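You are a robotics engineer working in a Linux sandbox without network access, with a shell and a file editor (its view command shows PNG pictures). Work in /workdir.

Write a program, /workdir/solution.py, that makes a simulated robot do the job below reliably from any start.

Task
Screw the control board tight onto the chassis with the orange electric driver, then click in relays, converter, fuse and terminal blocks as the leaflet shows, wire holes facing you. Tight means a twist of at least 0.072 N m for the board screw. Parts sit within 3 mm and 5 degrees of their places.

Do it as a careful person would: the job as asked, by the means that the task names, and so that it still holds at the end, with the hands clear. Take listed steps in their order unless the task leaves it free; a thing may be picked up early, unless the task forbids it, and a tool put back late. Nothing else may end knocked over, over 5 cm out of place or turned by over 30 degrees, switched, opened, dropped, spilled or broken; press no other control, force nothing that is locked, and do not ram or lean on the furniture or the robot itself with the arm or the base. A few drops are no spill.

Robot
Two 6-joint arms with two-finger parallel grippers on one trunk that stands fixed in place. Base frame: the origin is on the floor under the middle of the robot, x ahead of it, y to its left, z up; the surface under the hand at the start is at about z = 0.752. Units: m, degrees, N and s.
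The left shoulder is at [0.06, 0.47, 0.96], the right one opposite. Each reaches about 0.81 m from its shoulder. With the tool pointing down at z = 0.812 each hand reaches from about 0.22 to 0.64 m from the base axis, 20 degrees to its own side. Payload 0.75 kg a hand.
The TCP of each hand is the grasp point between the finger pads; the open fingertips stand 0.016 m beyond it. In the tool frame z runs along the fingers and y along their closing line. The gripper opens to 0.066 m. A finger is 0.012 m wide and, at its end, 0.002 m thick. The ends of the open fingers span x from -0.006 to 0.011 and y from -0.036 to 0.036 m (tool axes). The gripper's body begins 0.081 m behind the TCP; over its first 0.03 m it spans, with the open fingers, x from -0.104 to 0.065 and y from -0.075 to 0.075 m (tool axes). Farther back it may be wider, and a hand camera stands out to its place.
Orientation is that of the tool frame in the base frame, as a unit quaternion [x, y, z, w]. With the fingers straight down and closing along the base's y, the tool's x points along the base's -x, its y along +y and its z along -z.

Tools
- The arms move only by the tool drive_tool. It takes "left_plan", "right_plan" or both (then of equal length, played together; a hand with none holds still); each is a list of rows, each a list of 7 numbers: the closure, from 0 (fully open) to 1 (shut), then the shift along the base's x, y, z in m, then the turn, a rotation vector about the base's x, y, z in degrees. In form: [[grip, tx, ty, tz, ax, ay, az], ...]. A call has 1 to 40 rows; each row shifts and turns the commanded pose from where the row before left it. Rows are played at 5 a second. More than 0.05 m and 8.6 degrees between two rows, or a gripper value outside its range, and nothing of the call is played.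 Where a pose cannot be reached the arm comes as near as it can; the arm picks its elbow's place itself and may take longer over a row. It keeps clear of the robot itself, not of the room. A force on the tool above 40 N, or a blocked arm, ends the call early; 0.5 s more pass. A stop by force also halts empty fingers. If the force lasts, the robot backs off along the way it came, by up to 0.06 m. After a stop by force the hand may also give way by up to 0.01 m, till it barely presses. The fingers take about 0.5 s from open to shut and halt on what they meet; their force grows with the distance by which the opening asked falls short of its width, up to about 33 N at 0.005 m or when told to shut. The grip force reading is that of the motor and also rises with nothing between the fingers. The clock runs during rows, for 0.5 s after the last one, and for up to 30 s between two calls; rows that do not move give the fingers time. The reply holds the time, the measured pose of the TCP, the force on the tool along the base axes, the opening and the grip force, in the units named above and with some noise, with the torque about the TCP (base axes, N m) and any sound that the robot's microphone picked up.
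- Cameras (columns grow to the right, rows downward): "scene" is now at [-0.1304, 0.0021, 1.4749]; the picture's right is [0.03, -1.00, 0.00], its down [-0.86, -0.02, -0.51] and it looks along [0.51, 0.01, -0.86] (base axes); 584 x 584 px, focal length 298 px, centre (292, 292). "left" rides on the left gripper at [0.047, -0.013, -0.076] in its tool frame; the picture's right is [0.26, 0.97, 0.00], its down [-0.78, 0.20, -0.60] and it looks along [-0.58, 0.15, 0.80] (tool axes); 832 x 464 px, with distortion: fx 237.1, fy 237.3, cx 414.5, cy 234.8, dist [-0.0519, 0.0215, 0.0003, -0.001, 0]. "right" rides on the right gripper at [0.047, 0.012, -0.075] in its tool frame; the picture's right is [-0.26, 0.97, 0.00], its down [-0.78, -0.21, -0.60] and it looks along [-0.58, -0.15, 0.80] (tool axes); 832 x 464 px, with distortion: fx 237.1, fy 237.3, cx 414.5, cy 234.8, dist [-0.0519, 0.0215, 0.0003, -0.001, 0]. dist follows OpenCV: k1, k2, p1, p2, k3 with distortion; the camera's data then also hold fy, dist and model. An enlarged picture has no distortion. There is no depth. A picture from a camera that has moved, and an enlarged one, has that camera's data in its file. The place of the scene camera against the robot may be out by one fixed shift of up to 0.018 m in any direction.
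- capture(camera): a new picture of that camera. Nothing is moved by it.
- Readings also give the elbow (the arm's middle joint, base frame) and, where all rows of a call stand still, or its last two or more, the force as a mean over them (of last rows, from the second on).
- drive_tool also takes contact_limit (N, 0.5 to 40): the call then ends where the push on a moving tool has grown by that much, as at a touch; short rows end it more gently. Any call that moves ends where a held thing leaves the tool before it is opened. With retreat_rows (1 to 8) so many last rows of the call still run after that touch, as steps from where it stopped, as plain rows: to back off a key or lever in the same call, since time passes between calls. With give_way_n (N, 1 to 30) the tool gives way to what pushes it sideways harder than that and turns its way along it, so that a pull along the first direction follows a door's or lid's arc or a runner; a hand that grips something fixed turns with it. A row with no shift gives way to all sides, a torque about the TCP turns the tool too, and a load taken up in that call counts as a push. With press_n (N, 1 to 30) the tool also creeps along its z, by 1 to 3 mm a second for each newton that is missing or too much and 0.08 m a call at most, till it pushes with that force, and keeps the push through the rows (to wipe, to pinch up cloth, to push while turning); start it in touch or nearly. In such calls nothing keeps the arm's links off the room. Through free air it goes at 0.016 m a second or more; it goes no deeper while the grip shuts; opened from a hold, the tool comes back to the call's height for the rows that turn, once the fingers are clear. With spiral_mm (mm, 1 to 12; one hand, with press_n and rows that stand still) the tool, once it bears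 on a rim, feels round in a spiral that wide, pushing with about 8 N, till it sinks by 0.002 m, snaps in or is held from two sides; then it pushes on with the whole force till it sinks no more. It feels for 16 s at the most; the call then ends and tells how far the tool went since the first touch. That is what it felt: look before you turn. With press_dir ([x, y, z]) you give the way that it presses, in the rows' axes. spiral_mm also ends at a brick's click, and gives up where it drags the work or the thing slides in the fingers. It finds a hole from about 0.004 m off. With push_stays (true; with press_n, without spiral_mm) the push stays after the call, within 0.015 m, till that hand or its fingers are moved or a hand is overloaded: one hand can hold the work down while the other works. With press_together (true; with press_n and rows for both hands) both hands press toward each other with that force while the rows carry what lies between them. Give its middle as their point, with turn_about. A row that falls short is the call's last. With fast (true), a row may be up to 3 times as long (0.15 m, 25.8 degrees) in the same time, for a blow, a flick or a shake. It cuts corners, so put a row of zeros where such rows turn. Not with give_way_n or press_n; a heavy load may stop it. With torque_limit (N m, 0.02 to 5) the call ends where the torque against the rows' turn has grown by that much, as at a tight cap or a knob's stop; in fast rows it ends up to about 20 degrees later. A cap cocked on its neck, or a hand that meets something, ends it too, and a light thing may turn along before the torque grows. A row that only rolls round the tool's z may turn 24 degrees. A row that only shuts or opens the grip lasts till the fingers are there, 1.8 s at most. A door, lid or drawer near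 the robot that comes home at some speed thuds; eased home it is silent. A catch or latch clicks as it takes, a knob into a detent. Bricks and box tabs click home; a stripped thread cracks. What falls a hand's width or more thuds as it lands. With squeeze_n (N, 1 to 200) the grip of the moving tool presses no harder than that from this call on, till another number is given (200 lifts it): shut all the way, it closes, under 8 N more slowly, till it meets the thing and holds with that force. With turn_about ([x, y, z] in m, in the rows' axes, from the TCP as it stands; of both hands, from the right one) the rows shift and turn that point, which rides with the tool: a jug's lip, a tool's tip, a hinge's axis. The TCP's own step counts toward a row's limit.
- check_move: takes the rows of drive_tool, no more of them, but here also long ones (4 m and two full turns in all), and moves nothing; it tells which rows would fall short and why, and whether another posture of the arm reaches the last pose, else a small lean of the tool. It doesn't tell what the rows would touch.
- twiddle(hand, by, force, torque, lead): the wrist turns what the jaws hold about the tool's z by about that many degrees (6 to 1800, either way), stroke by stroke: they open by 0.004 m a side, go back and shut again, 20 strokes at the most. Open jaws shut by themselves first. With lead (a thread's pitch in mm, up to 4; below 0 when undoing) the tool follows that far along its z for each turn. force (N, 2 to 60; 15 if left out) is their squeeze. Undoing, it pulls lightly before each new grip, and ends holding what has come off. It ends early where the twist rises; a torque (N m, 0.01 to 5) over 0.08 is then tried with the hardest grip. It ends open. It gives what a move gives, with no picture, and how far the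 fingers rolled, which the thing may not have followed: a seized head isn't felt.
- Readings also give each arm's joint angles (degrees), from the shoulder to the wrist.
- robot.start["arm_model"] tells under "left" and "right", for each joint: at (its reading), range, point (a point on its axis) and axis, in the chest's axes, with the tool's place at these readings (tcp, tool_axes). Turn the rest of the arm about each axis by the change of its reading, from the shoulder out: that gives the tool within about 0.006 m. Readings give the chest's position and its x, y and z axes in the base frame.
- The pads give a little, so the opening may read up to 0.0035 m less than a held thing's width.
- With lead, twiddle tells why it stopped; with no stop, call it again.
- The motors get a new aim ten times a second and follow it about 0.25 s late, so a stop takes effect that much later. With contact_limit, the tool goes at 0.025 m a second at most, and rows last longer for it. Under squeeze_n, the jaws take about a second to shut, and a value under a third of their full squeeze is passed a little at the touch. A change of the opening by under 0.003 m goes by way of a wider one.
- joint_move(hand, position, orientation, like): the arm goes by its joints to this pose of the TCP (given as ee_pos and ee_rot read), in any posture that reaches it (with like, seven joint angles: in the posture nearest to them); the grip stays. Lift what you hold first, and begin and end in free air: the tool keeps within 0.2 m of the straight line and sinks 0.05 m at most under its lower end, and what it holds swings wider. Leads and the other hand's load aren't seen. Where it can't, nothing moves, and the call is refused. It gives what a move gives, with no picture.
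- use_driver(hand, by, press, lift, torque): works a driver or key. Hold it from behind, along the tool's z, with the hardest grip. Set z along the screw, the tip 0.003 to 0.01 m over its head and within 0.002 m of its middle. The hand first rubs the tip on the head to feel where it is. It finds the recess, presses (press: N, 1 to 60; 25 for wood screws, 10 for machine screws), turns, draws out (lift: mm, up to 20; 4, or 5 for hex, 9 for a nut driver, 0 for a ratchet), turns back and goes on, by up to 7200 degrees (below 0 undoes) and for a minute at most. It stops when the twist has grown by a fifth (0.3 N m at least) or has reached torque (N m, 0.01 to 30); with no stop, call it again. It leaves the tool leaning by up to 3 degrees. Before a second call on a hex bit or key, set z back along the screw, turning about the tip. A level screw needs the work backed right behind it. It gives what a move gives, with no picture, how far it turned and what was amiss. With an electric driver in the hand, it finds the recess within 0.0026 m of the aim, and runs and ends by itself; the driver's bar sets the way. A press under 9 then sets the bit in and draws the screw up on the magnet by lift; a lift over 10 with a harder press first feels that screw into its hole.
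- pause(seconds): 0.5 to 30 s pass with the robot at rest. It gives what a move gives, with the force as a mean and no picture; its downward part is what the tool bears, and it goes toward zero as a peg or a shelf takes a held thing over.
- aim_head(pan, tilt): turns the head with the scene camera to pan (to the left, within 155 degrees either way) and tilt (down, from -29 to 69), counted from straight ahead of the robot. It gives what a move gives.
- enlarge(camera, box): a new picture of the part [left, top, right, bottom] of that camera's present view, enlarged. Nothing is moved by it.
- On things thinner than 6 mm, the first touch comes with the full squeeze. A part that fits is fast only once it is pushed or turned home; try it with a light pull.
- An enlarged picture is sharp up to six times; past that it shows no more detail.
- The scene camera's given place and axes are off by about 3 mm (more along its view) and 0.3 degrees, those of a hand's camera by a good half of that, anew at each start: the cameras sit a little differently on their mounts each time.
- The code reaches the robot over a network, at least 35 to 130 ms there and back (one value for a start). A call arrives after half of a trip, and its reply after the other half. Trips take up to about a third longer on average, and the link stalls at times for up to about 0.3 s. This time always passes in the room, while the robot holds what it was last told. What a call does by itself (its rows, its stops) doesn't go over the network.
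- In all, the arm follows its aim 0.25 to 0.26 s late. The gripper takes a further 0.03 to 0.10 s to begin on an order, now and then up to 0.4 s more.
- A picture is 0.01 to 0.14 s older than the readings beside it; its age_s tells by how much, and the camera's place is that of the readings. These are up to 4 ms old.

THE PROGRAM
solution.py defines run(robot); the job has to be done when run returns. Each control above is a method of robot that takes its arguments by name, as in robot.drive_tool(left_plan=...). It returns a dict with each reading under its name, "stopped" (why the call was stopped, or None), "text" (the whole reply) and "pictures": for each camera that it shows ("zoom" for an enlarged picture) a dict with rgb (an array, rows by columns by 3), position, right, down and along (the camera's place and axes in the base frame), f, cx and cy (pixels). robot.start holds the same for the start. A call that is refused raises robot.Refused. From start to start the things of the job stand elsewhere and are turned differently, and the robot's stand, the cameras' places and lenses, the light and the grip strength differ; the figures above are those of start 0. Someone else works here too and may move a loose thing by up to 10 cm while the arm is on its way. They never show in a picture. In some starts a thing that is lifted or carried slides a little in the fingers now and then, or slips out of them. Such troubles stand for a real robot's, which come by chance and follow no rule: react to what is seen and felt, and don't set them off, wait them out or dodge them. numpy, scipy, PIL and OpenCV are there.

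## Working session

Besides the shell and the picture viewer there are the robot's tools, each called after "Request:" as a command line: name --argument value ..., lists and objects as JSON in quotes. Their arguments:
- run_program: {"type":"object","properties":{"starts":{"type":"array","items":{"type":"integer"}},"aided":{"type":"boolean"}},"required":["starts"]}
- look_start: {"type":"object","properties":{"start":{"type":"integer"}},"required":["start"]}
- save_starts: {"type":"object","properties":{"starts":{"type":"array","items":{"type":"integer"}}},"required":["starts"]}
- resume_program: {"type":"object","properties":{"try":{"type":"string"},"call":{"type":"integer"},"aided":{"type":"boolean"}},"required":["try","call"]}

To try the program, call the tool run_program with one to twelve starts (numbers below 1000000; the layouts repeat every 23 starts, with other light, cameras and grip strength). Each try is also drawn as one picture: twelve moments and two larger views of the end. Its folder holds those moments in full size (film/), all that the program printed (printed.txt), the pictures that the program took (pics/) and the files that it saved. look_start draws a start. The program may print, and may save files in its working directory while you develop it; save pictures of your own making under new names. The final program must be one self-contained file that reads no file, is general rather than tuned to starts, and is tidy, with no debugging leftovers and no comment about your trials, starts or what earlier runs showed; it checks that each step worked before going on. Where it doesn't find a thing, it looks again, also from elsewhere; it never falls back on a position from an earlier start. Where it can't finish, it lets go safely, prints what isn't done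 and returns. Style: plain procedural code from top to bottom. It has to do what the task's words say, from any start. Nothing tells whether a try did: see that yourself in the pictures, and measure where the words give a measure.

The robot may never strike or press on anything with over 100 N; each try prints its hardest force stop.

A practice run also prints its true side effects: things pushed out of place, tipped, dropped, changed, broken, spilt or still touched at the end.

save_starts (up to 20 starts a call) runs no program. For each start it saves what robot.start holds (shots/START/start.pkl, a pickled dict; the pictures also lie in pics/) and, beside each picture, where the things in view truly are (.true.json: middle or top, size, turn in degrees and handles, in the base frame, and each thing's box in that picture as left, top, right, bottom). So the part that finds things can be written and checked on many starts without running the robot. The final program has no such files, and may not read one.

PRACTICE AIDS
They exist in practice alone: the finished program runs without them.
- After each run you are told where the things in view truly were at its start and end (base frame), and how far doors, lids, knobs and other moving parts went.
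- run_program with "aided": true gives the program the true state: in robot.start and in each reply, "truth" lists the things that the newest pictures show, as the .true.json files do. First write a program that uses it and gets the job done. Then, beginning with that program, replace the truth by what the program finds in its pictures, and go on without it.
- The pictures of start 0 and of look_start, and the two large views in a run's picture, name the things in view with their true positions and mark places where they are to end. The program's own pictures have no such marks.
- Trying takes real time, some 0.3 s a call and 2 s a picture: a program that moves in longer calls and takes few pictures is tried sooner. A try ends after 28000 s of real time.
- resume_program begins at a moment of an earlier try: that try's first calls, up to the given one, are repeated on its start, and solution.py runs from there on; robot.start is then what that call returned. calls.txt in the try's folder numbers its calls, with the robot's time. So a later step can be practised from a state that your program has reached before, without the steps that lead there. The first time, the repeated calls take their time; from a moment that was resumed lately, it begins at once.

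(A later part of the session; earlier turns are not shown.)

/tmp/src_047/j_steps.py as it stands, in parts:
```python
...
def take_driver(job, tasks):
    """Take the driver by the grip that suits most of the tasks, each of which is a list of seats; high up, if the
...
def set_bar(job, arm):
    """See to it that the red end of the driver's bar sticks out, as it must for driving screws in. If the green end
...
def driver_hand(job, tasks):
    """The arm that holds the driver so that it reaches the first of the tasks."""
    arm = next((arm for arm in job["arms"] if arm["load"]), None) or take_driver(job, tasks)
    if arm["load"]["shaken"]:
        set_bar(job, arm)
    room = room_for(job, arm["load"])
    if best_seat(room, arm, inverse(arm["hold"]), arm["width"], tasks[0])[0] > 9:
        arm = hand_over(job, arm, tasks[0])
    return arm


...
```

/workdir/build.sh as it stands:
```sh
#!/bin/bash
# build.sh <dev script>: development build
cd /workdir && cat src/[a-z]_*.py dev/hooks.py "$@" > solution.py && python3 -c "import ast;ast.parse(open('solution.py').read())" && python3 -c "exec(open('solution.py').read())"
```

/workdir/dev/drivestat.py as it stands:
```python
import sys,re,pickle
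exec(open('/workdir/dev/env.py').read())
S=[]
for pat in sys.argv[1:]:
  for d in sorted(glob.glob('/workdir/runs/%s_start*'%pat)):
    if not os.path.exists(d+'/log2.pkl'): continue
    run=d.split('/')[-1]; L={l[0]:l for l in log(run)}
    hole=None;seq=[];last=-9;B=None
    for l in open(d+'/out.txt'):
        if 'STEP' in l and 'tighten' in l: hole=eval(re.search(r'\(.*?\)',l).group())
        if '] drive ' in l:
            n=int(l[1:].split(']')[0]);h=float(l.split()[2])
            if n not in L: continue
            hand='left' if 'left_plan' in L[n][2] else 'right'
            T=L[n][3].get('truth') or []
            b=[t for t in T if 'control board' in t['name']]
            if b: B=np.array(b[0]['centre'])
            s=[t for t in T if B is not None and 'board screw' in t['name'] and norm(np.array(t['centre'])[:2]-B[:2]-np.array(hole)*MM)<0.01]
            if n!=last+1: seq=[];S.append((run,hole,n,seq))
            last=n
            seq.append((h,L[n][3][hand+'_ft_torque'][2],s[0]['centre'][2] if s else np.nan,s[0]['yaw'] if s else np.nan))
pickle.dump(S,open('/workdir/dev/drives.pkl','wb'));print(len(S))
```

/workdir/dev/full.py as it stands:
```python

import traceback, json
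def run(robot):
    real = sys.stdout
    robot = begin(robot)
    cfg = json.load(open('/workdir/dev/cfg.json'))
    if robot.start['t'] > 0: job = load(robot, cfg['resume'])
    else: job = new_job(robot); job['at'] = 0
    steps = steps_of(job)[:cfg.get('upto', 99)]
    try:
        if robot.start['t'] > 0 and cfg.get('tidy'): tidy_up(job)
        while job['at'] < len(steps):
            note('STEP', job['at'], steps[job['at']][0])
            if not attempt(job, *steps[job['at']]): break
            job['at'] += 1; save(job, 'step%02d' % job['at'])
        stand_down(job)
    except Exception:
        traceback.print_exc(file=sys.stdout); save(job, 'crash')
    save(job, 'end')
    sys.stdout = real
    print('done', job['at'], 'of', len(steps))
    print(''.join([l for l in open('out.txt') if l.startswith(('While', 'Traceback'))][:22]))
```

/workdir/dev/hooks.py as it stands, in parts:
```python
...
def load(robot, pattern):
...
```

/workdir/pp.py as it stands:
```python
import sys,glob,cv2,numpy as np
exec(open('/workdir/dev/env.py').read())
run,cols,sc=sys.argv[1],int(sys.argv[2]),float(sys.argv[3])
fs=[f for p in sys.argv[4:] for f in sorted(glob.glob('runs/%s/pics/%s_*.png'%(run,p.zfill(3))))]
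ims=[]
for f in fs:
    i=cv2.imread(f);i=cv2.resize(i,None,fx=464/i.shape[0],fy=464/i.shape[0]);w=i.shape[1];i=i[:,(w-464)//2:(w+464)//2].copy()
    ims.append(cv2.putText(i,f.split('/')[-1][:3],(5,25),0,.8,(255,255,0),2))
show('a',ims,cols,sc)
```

```bash
cd /workdir && python3 dev/drivestat.py 036 037 040 041 042 044 047 && python3 - <<'E'
import pickle,numpy as np,collections
S=pickle.load(open('dev/drives.pkl','rb'))
by=collections.defaultdict(list)
for run,hole,n,seq in S: by[run,hole].append((n,seq))
print(collections.Counter(len(v) for v in by.values()))
print(collections.Counter((k[1],len(v)>1) for k,v in by.items()))
for k,v in by.items():
    if len(v)>1:
        print(k)
        for n,seq in v:
            a=np.array(seq)
            print('  ',n,'h',' '.join('%.1f'%x for x in a[:,0]));print('       tq max %.2f'%a[:,1].max(),' z',' '.join('%.1f'%((x-.766)*1000) for x in a[:,2] if x==x))
E
```

```text
375
Counter({1: 248, 2: 46, 3: 7, 5: 2, 4: 1})
Counter({((-63, 100), False): 67, ((-63, -100), False): 62, ((63, 100), False): 61, ((63, -100), False): 58, ((63, -100), True): 18, ((63, 100), True): 15, ((-63, -100), True): 14, ((-63, 100), True): 9})
('036_start140', (-63, -100))
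   225 h 6.7 6.4 5.8 5.3 4.6 3.8 3.4 3.0 2.4 1.4 1.6 1.2 1.0 1.1 0.3 0.0 0.8 -0.5 0.1 -0.1 -0.2
       tq max 0.11  z 4.0 4.0 3.0 2.0 2.0 1.0 1.0 0.0 0.0 0.0 0.0 0.0 0.0 0.0 0.0 0.0 0.0 0.0 0.0 0.0 -1.0
   259 h 1.9
       tq max 0.37  z 0.0
('036_start141', (-63, -100))
   222 h 5.3 5.2 4.6 4.3 3.8 3.4 2.2 1.8 1.4 0.9 0.7 0.4 -0.1 -0.5 0.3 -0.7 0.2
       tq max 0.20  z 4.0 4.0 3.0 3.0 3.0 2.0 2.0 2.0 1.0 1.0 1.0 0.0 0.0 0.0 0.0 0.0 0.0
   252 h -0.0 0.7 -0.5 -0.6 -0.7 -0.9 0.0
       tq max 0.21  z 0.0 0.0 0.0 0.0 -1.0 -1.0 0.0
   273 h -0.0 -0.4 0.3 -0.8
       tq max 0.44  z 0.0 0.0 -1.0 0.0
('036_start141', (63, 100))
   367 h 5.2 4.7 4.2 3.6 3.0 2.6 1.9 1.6 1.1 -0.4 0.3 -1.0 -0.3 -0.6 -0.7 -1.9 -0.9 -2.1
       tq max 0.19  z 4.0 4.0 3.0 3.0 2.0 2.0 1.0 1.0 0.0 0.0 0.0 0.0 0.0 0.0 0.0 0.0 0.0 -1.0
   399 h 0.4 0.2 0.2 -0.7
       tq max 0.32  z 0.0 0.0 0.0 -1.0
('036_start142', (63, 100))
   467 h 4.7 3.6 2.8 2.3 1.9 1.2 0.9 1.1 -0.1 -0.3 -0.6 -1.4 -0.6 -1.9 -2.0
       tq max 0.10  z 4.0 3.0 2.0 2.0 2.0 1.0 1.0 0.0 0.0 0.0 0.0 0.0 0.0 -1.0 -1.0
   498 h 1.6 0.4 1.4 0.2 0.9 -0.4
       tq max 0.31  z 0.0 0.0 -1.0 0.0 -1.0 0.0
('036_start143', (63, -100))
   306 h 5.1 4.6 4.4 4.1 3.5 2.4 2.1 1.8 1.4 1.0 0.7 0.6 0.2 0.0 -0.3 -0.6 0.5
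       tq max 0.08  z 4.0 4.0 3.0 3.0 3.0 2.0 2.0 2.0 2.0 1.0 1.0 0.0 0.0 0.0 0.0 0.0 0.0
   337 h 2.4 0.9 -0.4 0.2 -0.8 -0.4 -1.1
       tq max 0.45  z 0.0 0.0 0.0 0.0 0.0 0.0 0.0
('036_start143', (63, 100))
   398 h 6.8 4.0 3.4 2.8 2.2 0.5 -0.2 0.5 -0.8 -1.1 -0.4 -1.7 -0.7 -1.6 -2.0
       tq max 0.15  z 4.0 3.0 2.0 2.0 1.0 0.0 0.0 0.0 0.0 0.0 0.0 0.0 0.0 -1.0 0.0
   431 h 0.6 -0.5 0.1 -1.3 -1.6 -0.9 -1.0 -2.0 -1.2 -1.7
       tq max 0.20  z 0.0 0.0 -1.0 0.0 -1.0 -1.0 0.0 0.0 -1.0 -1.0
   462 h 0.2
       tq max 0.34  z -1.0
('036_start144', (63, -100))
   291 h 6.7 6.0 5.5 5.1 4.8 4.7 4.1 3.7 3.5 3.0 2.8 2.2 1.8 1.4 1.0 0.3 0.9 0.8 0.6 0.5 -0.7 -0.2
       tq max 0.11  z 4.0 4.0 4.0 3.0 3.0 3.0 3.0 2.0 2.0 2.0 1.0 1.0 0.0 0.0 0.0 0.0 0.0 0.0 0.0 0.0 0.0 0.0
   329 h 0.7 0.4 1.2 -0.1 1.0 -0.2 0.4
       tq max 0.08  z 0.0 0.0 0.0 0.0 0.0 0.0 0.0
   351 h 1.4 1.4 0.8 0.7 1.3 1.1 0.1 0.7 -0.5 0.4
       tq max 0.15  z 0.0 0.0 0.0 0.0 0.0 -1.0 0.0 -1.0 -1.0 -1.0
   374 h 1.4 1.5 0.3
       tq max 0.41  z 0.0 -1.0 -1.0
('036_start145', (-63, 100))
   297 h -0.5 -0.4 -0.4 -0.2 -0.2 -0.3 -0.3
       tq max 0.04  z 4.0 4.0 4.0 4.0 4.0 4.0 4.0
   318 h 4.5 3.8 3.2 3.0 2.5 1.8 1.4 0.3 0.4
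       tq max 0.27  z 4.0 3.0 2.0 2.0 2.0 1.0 0.0 0.0 0.0
('036_start145', (63, 100))
   361 h 7.0 6.7 6.1 5.7 4.8 4.3 3.9 2.7 2.2 1.8 1.6 2.1 1.3 1.6 1.0 0.7 1.5
       tq max 0.18  z 4.0 4.0 3.0 3.0 2.0 2.0 1.0 1.0 0.0 0.0 0.0 0.0 0.0 -1.0 0.0 0.0 0.0
   391 h 1.7 2.2 1.6 2.1 2.1 1.8 1.8
       tq max 0.15  z 0.0 -1.0 0.0 -1.0 -1.0 -1.0 0.0
   411 h 1.6 1.4
       tq max 0.44  z 0.0 -1.0
('036_start147', (-63, 100))
   316 h 6.5 6.2 5.9 5.4 4.7 4.2 3.7 3.3 2.8 2.2 1.9 2.1 1.8 1.6 1.5 1.4 1.3 1.2 1.0 1.1
       tq max 0.12  z 4.0 3.0 3.0 2.0 2.0 1.0 1.0 0.0 0.0 0.0 0.0 0.0 0.0 0.0 0.0 0.0 0.0 0.0 0.0 0.0
   352 h 1.9 2.7 2.5 2.2 2.3 1.4
       tq max 0.31  z 0.0 0.0 0.0 -1.0 0.0 0.0
('036_start148', (-63, -100))
   286 h 5.4 5.2 5.3 4.9 4.5 4.0 4.0 3.4 3.2 2.9 2.5 2.2 2.1 1.5 1.4 0.8 1.0 0.7 -0.2 0.5 0.5 0.5
       tq max 0.10  z 4.0 4.0 4.0 4.0 3.0 3.0 3.0 2.0 2.0 2.0 1.0 1.0 1.0 0.0 0.0 0.0 0.0 0.0 0.0 0.0 0.0 0.0
   324 h 0.8 0.1 -0.2 0.6 0.7 0.5 0.7
       tq max 0.08  z 0.0 0.0 0.0 0.0 0.0 0.0 0.0
   344 h 0.8 -0.0 0.4 -0.4
       tq max 0.42  z 0.0 0.0 -1.0 0.0
('036_start150', (-63, -100))
   261 h 1.0 0.9 0.9 0.7 0.6 0.6 0.6
       tq max 0.06  z 4.0 4.0 4.0 4.0 4.0 4.0 4.0
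   283 h 7.1 6.8 6.3 6.0 5.5 4.8 4.0 3.5 2.9 1.9
       tq max 0.21  z 4.0 4.0 3.0 3.0 2.0 2.0 1.0 0.0 0.0 0.0
('036_start162', (-63, -100))
   223 h 2.5 -0.9 -1.1 -1.0 -1.1 -0.8 -1.0 -0.9
       tq max 0.08  z 4.0 4.0 4.0 4.0 4.0 4.0 4.0 4.0
   244 h 5.4 4.6 4.1 3.4 2.6 2.2 1.4 1.4 1.0 1.3 1.0 0.9 0.0 0.6 -0.6 0.0 -0.8 -1.0
       tq max 0.20  z 3.0 3.0 2.0 1.0 1.0 0.0 0.0 0.0 0.0 0.0 0.0 0.0 0.0 0.0 0.0 0.0 0.0 0.0
('037_start153', (63, -100))
   330 h 8.1 -0.7 -0.7 -0.4 -0.3 -0.2 -0.2 -0.2
       tq max 0.03  z 4.0 4.0 4.0 4.0 4.0 4.0 4.0 4.0
   351 h 4.8 4.4 3.7 3.2 2.7 2.1 1.6 1.1 0.8
       tq max 0.23  z 3.0 3.0 2.0 2.0 1.0 1.0 0.0 0.0 0.0
('037_start155', (63, 100))
   426 h 4.8 4.0 3.2 2.8 2.2 1.4 0.7 -0.3 -1.6 -1.4 -1.7 -1.5 -1.6 -1.6 -1.6
       tq max 0.11  z 4.0 3.0 3.0 2.0 2.0 1.0 0.0 0.0 -1.0 -1.0 -1.0 0.0 -1.0 -1.0 0.0
   454 h 0.4
       tq max 0.28  z 0.0
('037_start157', (63, -100))
   293 h 7.5 7.1 -0.7 -0.8 -0.8 -0.8 -0.9 -0.9 -0.9
       tq max 0.05  z 4.0 3.0 3.0 3.0 3.0 3.0 3.0 3.0 3.0
   316 h 5.1 4.6 4.3 3.8 3.6 3.0 2.9 2.4 2.0 0.8
       tq max 0.25  z 3.0 3.0 2.0 2.0 2.0 1.0 0.0 0.0 0.0 0.0
('040_start163', (-63, -100))
   227 h 7.7 7.4 6.9 6.5 6.0 5.7 5.2 4.7 4.1 3.7 3.0 2.8 2.4 2.3 1.3 2.0 1.8 0.7 1.4 1.3 1.0
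       tq max 0.08  z 4.0 4.0 4.0 3.0 3.0 2.0 2.0 1.0 1.0 1.0 0.0 0.0 0.0 0.0 0.0 0.0 0.0 0.0 0.0 0.0 0.0
   264 h 2.0 1.9
       tq max 0.34  z 0.0 0.0
('040_start164', (63, 100))
   328 h 4.2 3.5 2.5 1.7 1.1 0.5 -0.3 -0.0 -0.4 -0.3 -1.3 -0.8 -1.1 -2.2
       tq max 0.16  z 4.0 4.0 3.0 2.0 1.0 1.0 0.0 0.0 0.0 0.0 0.0 0.0 -1.0 0.0
   355 h 0.8 -0.3 -0.6
       tq max 0.31  z 0.0 0.0 -1.0
('040_start165', (63, -100))
   267 h 7.5 6.9 6.4 3.4 2.9 2.1 1.5 1.1 0.3 0.9 -0.3 0.1 0.5 0.6
       tq max 0.08  z 4.0 3.0 3.0 2.0 2.0 1.0 1.0 0.0 0.0 0.0 0.0 0.0 0.0 0.0
   295 h 1.8 0.7 0.4
       tq max 0.42  z 0.0 -1.0 -1.0
('040_start167', (-63, 100))
   304 h 5.3 5.0 4.5 4.1 3.9 3.6 3.1 2.6 2.3 2.1 1.7 1.3 1.0 0.7 0.6 1.1 1.2 1.2
       tq max 0.10  z 4.0 4.0 4.0 3.0 3.0 2.0 2.0 2.0 1.0 1.0 0.0 0.0 0.0 0.0 0.0 0.0 0.0 0.0
   336 h 1.4 0.4 0.5
       tq max 0.35  z 0.0 0.0 0.0
('040_start168', (63, 100))
   396 h 6.5 6.1 5.7 5.1 4.7 4.3 4.0 3.5 3.2 2.9 2.3 3.3 2.5 3.0 2.0 1.8 2.4
       tq max 0.09  z 4.0 3.0 3.0 2.0 2.0 1.0 1.0 1.0 0.0 0.0 0.0 0.0 0.0 0.0 0.0 0.0 -1.0
   426 h 1.4 1.9 0.7
       tq max 0.44  z 0.0 0.0 -1.0
('040_start169', (63, 100))
   359 h 1.1 -0.6 -0.7 -0.8 -0.9 -0.9 -0.5 -0.7
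       tq max 0.04  z 4.0 4.0 4.0 4.0 4.0 4.0 4.0 4.0
   383 h 1.2 1.3 1.4 1.3 1.2 1.2 1.2
       tq max 0.07  z 4.0 4.0 4.0 4.0 4.0 4.0 4.0
   404 h 6.1 5.7 5.3 5.1 5.0 4.7 4.3 3.6 3.4 2.7 1.1 1.5 0.6 1.4 1.5 0.2 -0.1 -0.2 -0.4 0.8 -0.5 -0.3
       tq max 0.46  z 3.0 3.0 2.0 2.0 2.0 2.0 1.0 1.0 0.0 0.0 0.0 0.0 0.0 0.0 0.0 0.0 -1.0 0.0 0.0 -1.0 0.0 0.0
('040_start170', (-63, -100))
   231 h 3.7 1.2 1.0 1.1 1.0 0.9 0.9 0.9
       tq max 0.04  z 4.0 4.0 4.0 4.0 4.0 4.0 4.0 4.0
   254 h 9.5 8.3 7.3 6.9 6.3 5.5 4.9 4.2 3.7 2.4 3.1 2.0 1.7
       tq max 0.29  z 3.0 3.0 3.0 3.0 2.0 2.0 1.0 0.0 0.0 0.0 0.0 0.0 0.0
('040_start170', (63, -100))
   287 h 0.3 0.4 0.4 0.4 0.3 0.2 0.2
       tq max 0.06  z 4.0 4.0 4.0 4.0 4.0 4.0 4.0
   310 h 5.9 5.7 5.6 5.1 4.4 3.7 2.8 2.3 1.8 1.7
       tq max 0.48  z 4.0 3.0 3.0 3.0 2.0 1.0 1.0 0.0 0.0 0.0
('040_start173', (-63, 100))
   296 h 5.8 5.1 4.5 4.2 3.8 3.4 3.0 2.5 2.4 2.1 1.7 1.6 1.2 1.1 0.5 0.5 0.9 0.1 0.7 -0.1 0.9
       tq max 0.19  z 4.0 4.0 4.0 3.0 3.0 2.0 2.0 2.0 1.0 1.0 1.0 0.0 0.0 0.0 0.0 0.0 0.0 0.0 0.0 0.0 0.0
   332 h 1.2 1.4 0.4 0.4
       tq max 0.38  z 0.0 0.0 0.0 0.0
('040_start174', (-63, 100))
   306 h 5.1 4.6 3.9 3.0 2.7 2.3 1.9 1.4 0.7 -0.0 1.0 -0.4 -0.2 -0.4 -0.9 0.1
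       tq max 0.14  z 4.0 4.0 3.0 2.0 2.0 2.0 1.0 1.0 0.0 0.0 0.0 0.0 0.0 0.0 0.0 0.0
   338 h 2.6 1.3
       tq max 0.33  z 0.0 0.0
('040_start174', (63, 100))
   382 h 4.5 4.2 3.7 3.4 2.8 2.4 2.0 1.7 1.1 0.8 0.6 0.1 -0.2 -0.3 0.8
       tq max 0.09  z 4.0 4.0 3.0 3.0 3.0 2.0 2.0 1.0 1.0 1.0 0.0 0.0 0.0 0.0 -1.0
   410 h 2.0 1.5 0.7
       tq max 0.47  z 0.0 0.0 0.0
('041_start175', (-63, 100))
   291 h 8.2 6.0 5.6 5.2 4.9 4.4 4.2 3.8 2.6 2.2 1.6 1.3 0.8 1.3 1.6 1.4 1.2
       tq max 0.07  z 4.0 4.0 3.0 3.0 3.0 2.0 2.0 2.0 1.0 1.0 0.0 0.0 0.0 0.0 0.0 0.0 0.0
   324 h 0.5
       tq max 0.26  z 0.0
('041_start176', (63, -100))
   312 h 6.2 5.8 5.6 4.8 4.4 4.1 3.5 2.9 2.4 1.8 0.8 0.4 0.5 0.5 -0.0 0.0 -1.1 -0.5 -0.9 -1.0 -2.6
       tq max 0.10  z 4.0 4.0 3.0 3.0 2.0 2.0 1.0 1.0 0.0 0.0 0.0 0.0 0.0 -1.0 0.0 0.0 0.0 0.0 0.0 0.0 0.0
   346 h 0.5 0.9 -0.4
       tq max 0.44  z 0.0 -1.0 0.0
('041_start176', (63, 100))
   425 h 8.4 7.9 7.5 6.9 6.2 5.8 5.5 5.1 4.7 4.0 2.8 2.5 3.2 3.1 1.9 3.0 2.7
       tq max 0.20  z 4.0 4.0 3.0 3.0 2.0 2.0 1.0 1.0 0.0 0.0 0.0 0.0 0.0 0.0 0.0 0.0 0.0
   458 h 1.6
       tq max 0.58  z 0.0
('041_start180', (-63, -100))
   242 h 6.0 5.7 5.1 4.5 4.4 3.6 3.3 2.7 2.0 1.8 1.0 1.6 1.4 1.2 0.1 -0.0 0.6
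       tq max 0.08  z 4.0 3.0 3.0 2.0 2.0 1.0 1.0 0.0 0.0 0.0 0.0 0.0 0.0 0.0 0.0 0.0 0.0
   275 h 1.1 0.9
       tq max 0.35  z 0.0 0.0
('041_start180', (63, -100))
   295 h -0.3 -0.2 -0.3 -0.3 -0.3 -0.3 -0.3
       tq max 0.06  z 4.0 4.0 4.0 4.0 4.0 4.0 4.0
   316 h 5.6 5.3 4.8 4.1 3.6 3.1 2.7 2.1 1.6 0.5
       tq max 0.25  z 3.0 3.0 3.0 2.0 2.0 1.0 1.0 0.0 0.0 0.0
('041_start183', (-63, -100))
   271 h 5.0 -0.5 -0.8 -0.6 -0.7 -0.4 -0.5 -0.7
       tq max 0.13  z 4.0 4.0 4.0 4.0 4.0 4.0 4.0 4.0
   293 h 5.7 5.2 4.7 4.3 4.0 3.5 3.1 2.6 2.5 0.9 0.9 1.2 0.5 0.2
       tq max 0.22  z 3.0 3.0 3.0 2.0 2.0 1.0 1.0 1.0 0.0 0.0 0.0 0.0 0.0 0.0
('041_start183', (63, 100))
   403 h 7.5 7.2 6.7 6.2 5.7 5.5 5.1 4.5 4.2 4.0 3.7 2.3 3.5 3.2 2.2 2.8 2.4 2.4
       tq max 0.42  z 4.0 3.0 3.0 2.0 2.0 2.0 1.0 1.0 0.0 0.0 0.0 0.0 0.0 0.0 0.0 0.0 -1.0 -1.0
   434 h 3.8 3.8 2.8 3.7 3.6 2.6 2.4 2.4 2.3 3.1 2.3 2.2
       tq max 0.38  z 0.0 -1.0 -1.0 -1.0 0.0 0.0 -1.0 0.0 0.0 0.0 -1.0 0.0
   462 h 2.4 2.5 3.2 2.3 3.3 2.3 2.0
       tq max 0.52  z -1.0 0.0 -1.0 -1.0 -1.0 -1.0 -1.0
   482 h 2.0 2.8 2.6 1.6 1.4 2.0 1.0 1.7 0.8 1.3
       tq max 0.21  z -1.0 -1.0 -1.0 0.0 -1.0 -1.0 0.0 -1.0 0.0 -1.0
   581 h 1.3 0.4 0.3
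       tq max 0.41  z -1.0 0.0 -1.0
('042_start190', (63, -100))
   257 h 6.7 6.2 5.9 5.9 5.5 5.2 4.9 4.4 3.8 3.2 3.0 2.2 1.0 1.7 0.8 0.6 1.2 0.0 1.0
       tq max 0.18  z 4.0 4.0 3.0 3.0 3.0 3.0 2.0 2.0 1.0 1.0 0.0 0.0 0.0 0.0 0.0 0.0 0.0 0.0 -1.0
   291 h 1.4 0.5
       tq max 0.35  z 0.0 0.0
('042_start192', (-63, -100))
   222 h 3.3 1.7 1.4 -1.1 -1.2 -1.1 -1.1 -1.1 -1.1 -1.0
       tq max 0.07  z 4.0 4.0 4.0 3.0 3.0 3.0 3.0 3.0 3.0 3.0
   248 h 5.3 4.8 4.1 3.8 3.1 2.7 2.3 1.7 0.9 0.9
       tq max 0.30  z 3.0 3.0 2.0 2.0 1.0 1.0 0.0 0.0 0.0 0.0
('042_start192', (63, -100))
   278 h 8.8 0.3 0.3 0.1 0.2 0.3 0.2 0.2
       tq max 0.07  z 4.0 4.0 4.0 4.0 4.0 4.0 4.0 4.0
   299 h 7.0 6.6 5.9 5.3 5.0 4.9 4.4 4.2 4.0 3.3 2.1 2.8 1.9 2.9 2.0 2.7 2.6
       tq max 0.12  z 4.0 3.0 3.0 2.0 2.0 1.0 1.0 1.0 0.0 0.0 0.0 0.0 0.0 0.0 0.0 0.0 0.0
   329 h 1.5 1.9 1.8 1.0
       tq max 0.52  z 0.0 -1.0 0.0 0.0
('042_start193', (63, 100))
   367 h 8.7 8.1 7.7 7.4 6.1 5.9 5.6 5.3 5.0 4.4 4.0 3.7 3.3 2.8 2.6 2.2 1.6 2.6 2.1 2.3
       tq max 0.12  z 4.0 4.0 4.0 4.0 4.0 4.0 3.0 3.0 3.0 2.0 2.0 2.0 1.0 1.0 0.0 0.0 0.0 0.0 -1.0 0.0
   402 h 2.7 2.6 2.6 2.4 1.2 1.1 1.3 1.6 0.8
       tq max 0.42  z 0.0 0.0 0.0 0.0 0.0 0.0 -1.0 -1.0 -1.0
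('042_start197', (63, 100))
   412 h 6.5 5.7 5.2 4.5 4.1 3.7 3.1 2.5 1.9 1.6 1.9 1.5 1.6 0.6 0.4 1.0 1.0 0.9 0.6 -0.0 0.3
       tq max 0.10  z 4.0 3.0 3.0 2.0 2.0 1.0 1.0 0.0 0.0 -1.0 -1.0 0.0 0.0 0.0 0.0 -1.0 -1.0 -1.0 -1.0 -1.0 -1.0
   446 h 1.6
       tq max 0.39  z -1.0
('044_start217', (-63, -100))
   304 h -0.5 -0.2 -0.2 -0.0 -0.1 -0.1 -0.2
       tq max 0.10  z 4.0 4.0 4.0 4.0 4.0 4.0 4.0
   327 h 6.1 5.5 5.2 4.4 4.2 3.2 2.9 2.5 2.2 1.7 1.4 0.8
       tq max 0.47  z 4.0 3.0 3.0 2.0 2.0 1.0 1.0 0.0 0.0 0.0 0.0 0.0
('044_start224', (63, -100))
   337 h 5.5 5.1 4.9 4.1 3.5 3.3 2.8 2.4 1.9 0.8 0.4 0.2 0.6 0.2 -0.2 0.6
       tq max 0.12  z 4.0 4.0 3.0 3.0 2.0 2.0 1.0 1.0 0.0 0.0 0.0 0.0 0.0 0.0 0.0 0.0
   369 h 0.7 0.1 -0.1
       tq max 0.26  z 0.0 0.0 0.0
('044_start224', (-63, 100))
   394 h 4.2 4.1 3.2 2.6 2.0 1.3 0.8 -0.3 -1.5 -0.6 -1.3 -0.9 -1.0 -2.2
       tq max 0.12  z 4.0 4.0 3.0 3.0 2.0 1.0 1.0 0.0 0.0 0.0 0.0 0.0 0.0 0.0
   422 h -1.1 -1.4 -1.5
       tq max 0.49  z -1.0 0.0 0.0
('044_start226', (-63, 100))
   307 h 5.2 5.0 4.5 3.5 3.4 2.8 2.0 1.4 1.1 0.8 -0.4 -0.4 -0.7 -1.0 -0.4 -0.9 -0.6
       tq max 0.11  z 4.0 4.0 3.0 2.0 2.0 2.0 1.0 0.0 0.0 0.0 0.0 0.0 0.0 0.0 -1.0 0.0 0.0
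   339 h 0.7 0.5
       tq max 0.32  z 0.0 0.0
('044_start227', (-63, -100))
   257 h 5.4 5.1 4.6 4.1 3.8 2.9 2.3 1.7 0.9 -0.5 -0.7 0.2 0.1 -0.1 -0.4 -1.4 -0.9
       tq max 0.08  z 4.0 4.0 4.0 3.0 3.0 2.0 1.0 1.0 0.0 0.0 0.0 0.0 0.0 0.0 0.0 0.0 -1.0
   290 h -0.3 0.4 -0.6 -0.1 -0.3 -1.5
       tq max 0.22  z 0.0 -1.0 0.0 0.0 -1.0 -1.0
('044_start227', (63, -100))
   314 h 4.1 3.6 3.2 2.7 2.2 1.6 0.9 0.6 0.3 -0.0 -0.8 -0.3 -1.6 -0.7 -1.8 -2.5
       tq max 0.07  z 4.0 4.0 3.0 3.0 2.0 2.0 1.0 1.0 1.0 0.0 0.0 0.0 0.0 0.0 0.0 0.0
   346 h -0.1 -0.9 0.3 -0.8 -1.6
       tq max 0.38  z 0.0 0.0 0.0 -1.0 -1.0
('044_start228', (63, -100))
   261 h 5.6 5.1 4.2 3.8 3.3 2.7 1.9 1.5 1.0 0.5 -0.0 -0.3 0.6 -0.4 0.6
       tq max 0.14  z 4.0 4.0 4.0 3.0 3.0 2.0 2.0 1.0 1.0 0.0 0.0 0.0 0.0 0.0 -1.0
   290 h 1.4 1.2 0.2 0.1
       tq max 0.21  z 0.0 -1.0 0.0 -1.0
('044_start229', (63, -100))
   274 h 5.0 5.0 4.5 3.9 3.7 3.4 3.1 2.8 2.4 2.0 1.5 1.1 0.8 0.5 1.1 1.0 0.1 -0.8 -0.2 -1.3 -0.7 -2.3
       tq max 0.21  z 4.0 4.0 4.0 3.0 3.0 3.0 2.0 2.0 2.0 1.0 1.0 0.0 0.0 0.0 -1.0 0.0 -1.0 0.0 0.0 0.0 0.0 0.0
   310 h 1.3 1.1 -0.1
       tq max 0.46  z 0.0 0.0 0.0
('044_start230', (63, -100))
   267 h 6.2 6.2 5.3 4.5 4.3 4.1 3.6 3.1 3.1 2.6 2.0 1.8 1.5 0.2 0.1 0.9 0.2 -0.1 -0.2 -0.2
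       tq max 0.16  z 4.0 4.0 4.0 3.0 3.0 2.0 2.0 2.0 1.0 1.0 1.0 0.0 0.0 0.0 0.0 0.0 0.0 0.0 0.0 0.0
   302 h 1.8 0.6 0.5
       tq max 0.32  z 0.0 -1.0 0.0
('044_start233', (-63, -100))
   230 h 6.3 6.0 5.5 5.2 5.2 4.4 4.2 4.0 4.0 3.3 2.0 1.6 1.5 1.4 1.1 0.7 0.5 1.3
       tq max 0.12  z 4.0 4.0 4.0 3.0 3.0 3.0 2.0 2.0 2.0 1.0 1.0 1.0 0.0 0.0 0.0 0.0 0.0 0.0
   262 h 1.9 0.9 0.9
       tq max 0.35  z 0.0 0.0 0.0
('047_start247', (63, -100))
   355 h 4.2 4.2 3.9 3.7 3.3 2.7 2.3 2.1 1.5 1.1 1.1 0.8 0.4 0.1 -0.3 -0.4 0.1 -0.7 -0.3 -0.2
       tq max 0.13  z 4.0 4.0 4.0 3.0 3.0 3.0 2.0 2.0 1.0 1.0 1.0 1.0 0.0 0.0 0.0 0.0 0.0 0.0 0.0 0.0
   389 h 0.4 -0.4 -0.5
       tq max 0.36  z 0.0 0.0 0.0
('047_start249', (-63, -100))
   232 h 6.3 5.5 5.0 4.3 3.4 3.1 2.6 2.4 1.9 1.4 0.9 1.4 0.2 0.3 0.2 0.9 0.7
       tq max 0.18  z 4.0 4.0 4.0 3.0 2.0 2.0 1.0 1.0 1.0 0.0 0.0 0.0 0.0 0.0 0.0 0.0 -1.0
   262 h 1.1 0.7
       tq max 0.42  z 0.0 0.0
('047_start249', (-63, 100))
   334 h 5.5 4.8 4.5 4.1 3.8 3.6 3.3 2.6 2.2 1.6 1.0 -0.1
       tq max 0.09  z 4.0 4.0 3.0 3.0 2.0 2.0 2.0 1.0 1.0 0.0 0.0 0.0
   347 h -0.0 -0.3
       tq max 0.30  z 0.0 0.0
('047_start250', (63, 100))
   351 h 5.8 5.1 4.6 3.8 3.3 2.7 2.0 0.2 -0.0 0.7 -0.2 -0.6 0.4 0.0
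       tq max 0.11  z 4.0 4.0 3.0 2.0 2.0 1.0 0.0 0.0 0.0 0.0 0.0 0.0 0.0 0.0
   379 h 0.2
       tq max 0.40  z -1.0
('047_start253', (63, -100))
   260 h 6.1 5.7 4.7 4.2 3.7 3.2 2.9 2.4 1.7 1.4 0.2 1.2 0.9 0.7 -0.3 0.5 0.5
       tq max 0.06  z 4.0 4.0 3.0 2.0 2.0 2.0 1.0 1.0 0.0 0.0 0.0 0.0 0.0 -1.0 0.0 0.0 -1.0
   293 h 3.4 3.4 3.3 3.5 -0.7 -1.0 -0.8 -0.8 -0.8 -0.9 -0.7
       tq max 0.08  z -1.0 0.0 0.0 -1.0 0.0 0.0 0.0 0.0 0.0 0.0 0.0
   318 h 1.2 0.4 0.3
       tq max 0.49  z 0.0 0.0 0.0
('047_start253', (63, 100))
   371 h 6.5 5.3 6.0 4.6 4.2 0.7 -7.7
       tq max 0.04  z 4.0 4.0 3.0 3.0 3.0 3.0 3.0
   395 h -9.7
       tq max -0.04  z 8.0
   412 h 7.5 3.2 3.0 3.1 3.1 2.2 2.8 3.5
       tq max 0.03  z 7.0 4.0 4.0 4.0 3.0 3.0 1.0 1.0
   433 h 3.6 3.6 3.3 3.3 2.9 2.9 4.7
       tq max 0.02  z 1.0 1.0 1.0 0.0 0.0 0.0 0.0
   523 h 2.7 1.6
       tq max 0.31  z 0.0 0.0
('047_start255', (63, -100))
   340 h 5.2 4.1 3.5 3.1 2.9 2.7 2.4 2.2 1.9 1.3 1.0 0.6 0.1 -0.2 -0.6 0.2 0.3 -0.0 -1.3 -0.5
       tq max 0.13  z 4.0 4.0 4.0 4.0 3.0 3.0 3.0 2.0 2.0 1.0 1.0 1.0 0.0 0.0 0.0 0.0 0.0 -1.0 0.0 0.0
   374 h -0.6 -0.4
       tq max 1.27  z 0.0 0.0
```

```bash
cd /workdir && python3 - <<'E'
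import sys
sys.path.insert(0,'dev'); from sub import *
sub('src/j_steps.py','''    arm = next((arm for arm in job["arms"] if arm["load"]), None) or take_driver(job, tasks)
    if arm["load"]["shaken"]:
        set_bar(job, arm)
''','''    arm = next((arm for arm in job["arms"] if arm["load"]), None)
    if arm is None:
        arm = take_driver(job, tasks)
        if arm["load"]["shaken"]:
            set_bar(job, arm)
''')
E
./build.sh dev/full.py; python3 - <<'E'
import re,itertools
L=[l.split() for l in open('/workdir/runs/048_start261/calls.txt') if l[0].isdigit()]
for k,g in itertools.groupby(L[470:600],key=lambda l:l[3]):
    g=list(g);print(g[0][0],g[0][1],k,len(g),' '.join(g[-1][4:]),end=' | ')
E
ls runs/048_start261/pics | grep "scene.png"
```

```text
471 579.2 enlarge 1  | 472 581.0 drive_tool 4  | 476 585.1 enlarge 2  | 478 588.5 drive_tool 1  | 479 589.6 pause 1  | 480 594.4 drive_tool 1  | 481 595.1 joint_move 1  | 482 600.5 drive_tool 1  | 483 600.6 capture 1  | 484 600.6 enlarge 10  | 494 607.2 drive_tool 1  | 495 607.2 enlarge 3  | 498 610.0 drive_tool 1  | 499 610.0 enlarge 3  | 502 612.2 drive_tool 1  | 503 612.3 enlarge 1  | 504 614.2 drive_tool 3  | 507 617.8 enlarge 2  | 509 625.4 drive_tool 2  | 511 626.8 enlarge 3  | 514 629.0 drive_tool 4  | 518 636.5 enlarge 3  | 521 638.7 drive_tool 1  | 522 638.8 enlarge 1  | 523 640.5 drive_tool 7  | 530 650.4 enlarge 3  | 533 652.7 drive_tool 4  | 537 658.2 enlarge 3  | 540 660.8 drive_tool 1  | 541 660.8 enlarge 1  | 542 662.6 drive_tool 5  | 547 671.6 enlarge 3  | 550 673.0 drive_tool 6  | 556 684.0 enlarge 2  | 558 687.6 drive_tool 1  | 559 687.6 enlarge 3  | 562 689.9 drive_tool 1  | 563 689.9 enlarge 1  | 564 691.7 drive_tool 7  | 571 709.6 enlarge 1  | 572 711.0 drive_tool 1  | 573 711.1 enlarge 4  | 577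 712.6 drive_tool 7  | 584 724.8 enlarge 3  | 587 728.9 drive_tool 1  | 588 728.9 enlarge 3  | 591 731.0 drive_tool 1  | 592 731.0 enlarge 1  | 593 732.8 drive_tool 8  | 000_scene.png
007_scene.png
008_scene.png
528_scene.png
```

Request:
run_program --starts '[264,261]' --aided true

```text
start 264: the program ran to its end; ended at 1183 s after 885 calls; force stops 0; side effects: none; picture: runs/049_start264/film.png
truly, at the start (base frame, m): control board middle [0.384, 0.392, 0.775], turned -93.0 degrees; board screw middle [0.624, 0.02, 0.75], turned -70.0 degrees; board screw middle [0.43, -0.079, 0.75], turned 51.0 degrees; board screw middle [0.339, -0.335, 0.75], turned -23.0 degrees; board screw middle [0.597, -0.001, 0.75], turned -52.0 degrees; blue relay middle [0.732, 0.499, 0.757], turned 124.0 degrees; yellow relay middle [0.565, 0.426, 0.761], turned 53.0 degrees; yellow relay middle [0.558, 0.509, 0.761], turned 5.0 degrees; blue relay middle [0.566, 0.56, 0.761], turned 159.0 degrees; white converter middle [0.632, 0.105, 0.749], turned -67.0 degrees; red fuse carrier middle [0.672, 0.436, 0.753], turned -132.0 degrees; grey terminal block middle [0.341, 0.027, 0.751], turned -31.0 degrees; green terminal block middle [0.542, -0.235, 0.751], turned -127.0 degrees; orange terminal block middle [0.615, -0.107, 0.751], turned -174.0 degrees; control chassis middle [0.48, 0.1, 0.765], turned -90.0 degrees; electric cross screwdriver middle [0.624, -0.187, 0.899], turned -90.0 degrees
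truly, at the end (base frame, m): control board middle [0.48, 0.101, 0.785], turned -90.0 degrees; board screw middle [0.417, 0.201, 0.766], turned -110.0 degrees; blue relay middle [0.528, 0.045, 0.793], turned -90.0 degrees; yellow relay middle [0.527, 0.082, 0.793], turned -91.0 degrees; yellow relay middle [0.528, 0.12, 0.793], turned -90.0 degrees; blue relay middle [0.528, 0.157, 0.792], turned -90.0 degrees; white converter middle [0.478, 0.159, 0.784], turned -90.0 degrees; red fuse carrier middle [0.478, 0.046, 0.787], turned -90.0 degrees; grey terminal block middle [0.423, 0.095, 0.786], turned -90.0 degrees; green terminal block middle [0.423, 0.149, 0.786], turned -91.0 degrees; orange terminal block middle [0.423, 0.049, 0.786], turned -91.0 degrees; board rest middle [0.384, 0.392, 0.75], turned -93.0 degrees
truly, parts that move: way bar (green end pushed in: it drives in; red: o slides from -5 (shut) to 5 (open) mm: 5 at the start, 5 to 5 on the way, 5 at the end; electric cross screwdriver shaft turns from 0 (shut) to 360 (open) degrees: -0 at the start, -11139.5 to -0 on the way, -11139.5 at the end
done 23 of 23
While trying to set a screw at (-63, 100): the screw doesn't go down its hole

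start 261: the program ran to its end; ended at 937 s after 744 calls; force stops 0; side effects: none; picture: runs/049_start261/film.png
truly, at the start (base frame, m): control board middle [0.365, 0.26, 0.775], turned -90.0 degrees; board screw middle [0.443, -0.427, 0.754], turned 15.0 degrees; board screw middle [0.352, 0.121, 0.75], turned 135.0 degrees; board screw middle [0.263, -0.06, 0.75], turned 75.0 degrees; board screw middle [0.272, -0.03, 0.75], turned -134.0 degrees; blue relay middle [0.565, -0.104, 0.757], turned -49.0 degrees; yellow relay middle [0.652, 0.226, 0.757], turned 92.0 degrees; yellow relay middle [0.563, 0.195, 0.761], turned 151.0 degrees; blue relay middle [0.587, -0.028, 0.757], turned 87.0 degrees; white converter middle [0.469, 0.432, 0.749], turned -18.0 degrees; red fuse carrier middle [0.42, 0.12, 0.753], turned 139.0 degrees; grey terminal block middle [0.507, -0.393, 0.751], turned -46.0 degrees; green terminal block middle [0.463, -0.318, 0.751], turned 179.0 degrees; orange terminal block middle [0.433, -0.56, 0.751], turned 27.0 degrees; control chassis middle [0.43, -0.05, 0.765], turned -90.0 degrees; electric cross screwdriver middle [0.574, -0.337, 0.899], turned -90.0 degrees
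truly, at the end (base frame, m): control board middle [0.43, -0.05, 0.785], turned -90.0 degrees; board screw middle [0.493, -0.15, 0.766], turned -18.0 degrees; board screw middle [0.367, -0.15, 0.766], turned -21.0 degrees; board screw middle [0.493, 0.05, 0.766], turned 35.0 degrees; board screw middle [0.367, 0.05, 0.766], turned 141.0 degrees; blue relay middle [0.477, 0.006, 0.792], turned -90.0 degrees; yellow relay middle [0.477, -0.069, 0.792], turned -90.0 degrees; yellow relay middle [0.477, -0.031, 0.792], turned -89.0 degrees; blue relay middle [0.478, -0.106, 0.792], turned -90.0 degrees; white converter middle [0.427, 0.008, 0.784], turned -90.0 degrees; red fuse carrier middle [0.428, -0.105, 0.787], turned -90.0 degrees; grey terminal block middle [0.373, -0.056, 0.786], turned -89.0 degrees; green terminal block middle [0.372, -0.002, 0.786], turned -90.0 degrees; orange terminal block middle [0.373, -0.102, 0.786], turned -90.0 degrees; cross screwdriver middle [0.575, -0.424, 0.841], turned -90.0 degrees; terminal tray middle [0.407, -0.382, 0.744], turned -83.0 degrees
truly, parts that move: way bar (green end pushed in: it drives in; red: o slides from -5 (shut) to 5 (open) mm: 5 at the start, 5 to 5 on the way, 5 at the end; electric cross screwdriver shaft turns from 0 (shut) to 360 (open) degrees: -0 at the start, -10820.8 to -0 on the way, -10820.8 at the end
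done 23 of 23
```

```bash
cd /workdir && ls runs/048_start261/pics | grep png | awk -F_ '$1>526 && $1<640{printf "%s ", $0}' | sed 's/_zoom.png//g'; python3 pp.py 048_start261 7 0.48 520 521 540 541 542 544 545 546 548 552 553 556 557 558 563 564 565 567 575 576 577 582 583 584 586 592 593 594 601 602 604 605 606 608 616; grep -n "STEP 1[0-3]\|STEP 9\|saved step\(09\|1[0-3]\)" runs/049_start264/out.txt runs/047_start253/out.txt;  ls runs/049_start264/job_*
```

```text
528_scene.png 529 530 531 532 533 534 535 536 537 538 540 541 542 544 545 546 548 552 553 556 557 558 564 565 566 568 576 577 578 583 584 585 587 594 595 596 603 604 606 607 608 610 619 621 622 623 624 632 633 634 636 637 638 runs/049_start264/out.txt:531:[391] saved step09 t=479 cpu=63
runs/049_start264/out.txt:532:[391] STEP 9 tighten the screw at (-63, -100)
runs/049_start264/out.txt:592:[436] saved step10 t=540 cpu=67
runs/049_start264/out.txt:593:[436] STEP 10 tighten the screw at (63, -100)
runs/049_start264/out.txt:645:[470] saved step11 t=584 cpu=69
runs/049_start264/out.txt:646:[470] STEP 11 tighten the screw at (-63, 100)
runs/049_start264/out.txt:709:[520] saved step12 t=658 cpu=76
runs/049_start264/out.txt:710:[520] STEP 12 tighten the screw at (63, 100)
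runs/049_start264/out.txt:753:[549] saved step13 t=687 cpu=77
runs/049_start264/out.txt:754:[549] STEP 13 put the driver back
runs/047_start253/out.txt:288:[202] saved step09 t=282 cpu=56
runs/047_start253/out.txt:289:[202] STEP 9 tighten the screw at (-63, -100)
runs/047_start253/out.txt:351:[243] saved step10 t=339 cpu=64
runs/047_start253/out.txt:352:[243] STEP 10 tighten the screw at (63, -100)
runs/047_start253/out.txt:477:[322] saved step11 t=422 cpu=70
runs/047_start253/out.txt:478:[322] STEP 11 tighten the screw at (-63, 100)
runs/047_start253/out.txt:525:[354] saved step12 t=465 cpu=73
runs/047_start253/out.txt:526:[354] STEP 12 tighten the screw at (63, 100)
runs/047_start253/out.txt:765:[526] saved step13 t=694 cpu=94
runs/047_start253/out.txt:766:[526] STEP 13 put the driver back
runs/049_start264/job_0017_step01.pkl
runs/049_start264/job_0027_step02.pkl
runs/049_start264/job_0038_step03.pkl
runs/049_start264/job_0061_step04.pkl
runs/049_start264/job_0095_step05.pkl
runs/049_start264/job_0125_step06.pkl
runs/049_start264/job_0227_trouble.pkl
runs/049_start264/job_0307_step07.pkl
runs/049_start264/job_0344_step08.pkl
runs/049_start264/job_0391_step09.pkl
runs/049_start264/job_0436_step10.pkl
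runs/049_start264/job_0470_step11.pkl
runs/049_start264/job_0520_step12.pkl
runs/049_start264/job_0549_step13.pkl
runs/049_start264/job_0587_step14.pkl
runs/049_start264/job_0619_step15.pkl
runs/049_start264/job_0644_step16.pkl
runs/049_start264/job_0668_step17.pkl
runs/049_start264/job_0721_step18.pkl
runs/049_start264/job_0751_step19.pkl
runs/049_start264/job_0782_step20.pkl
runs/049_start264/job_0811_step21.pkl
runs/049_start264/job_0842_step22.pkl
runs/049_start264/job_0883_step23.pkl
runs/049_start264/job_0885_end.pkl
```

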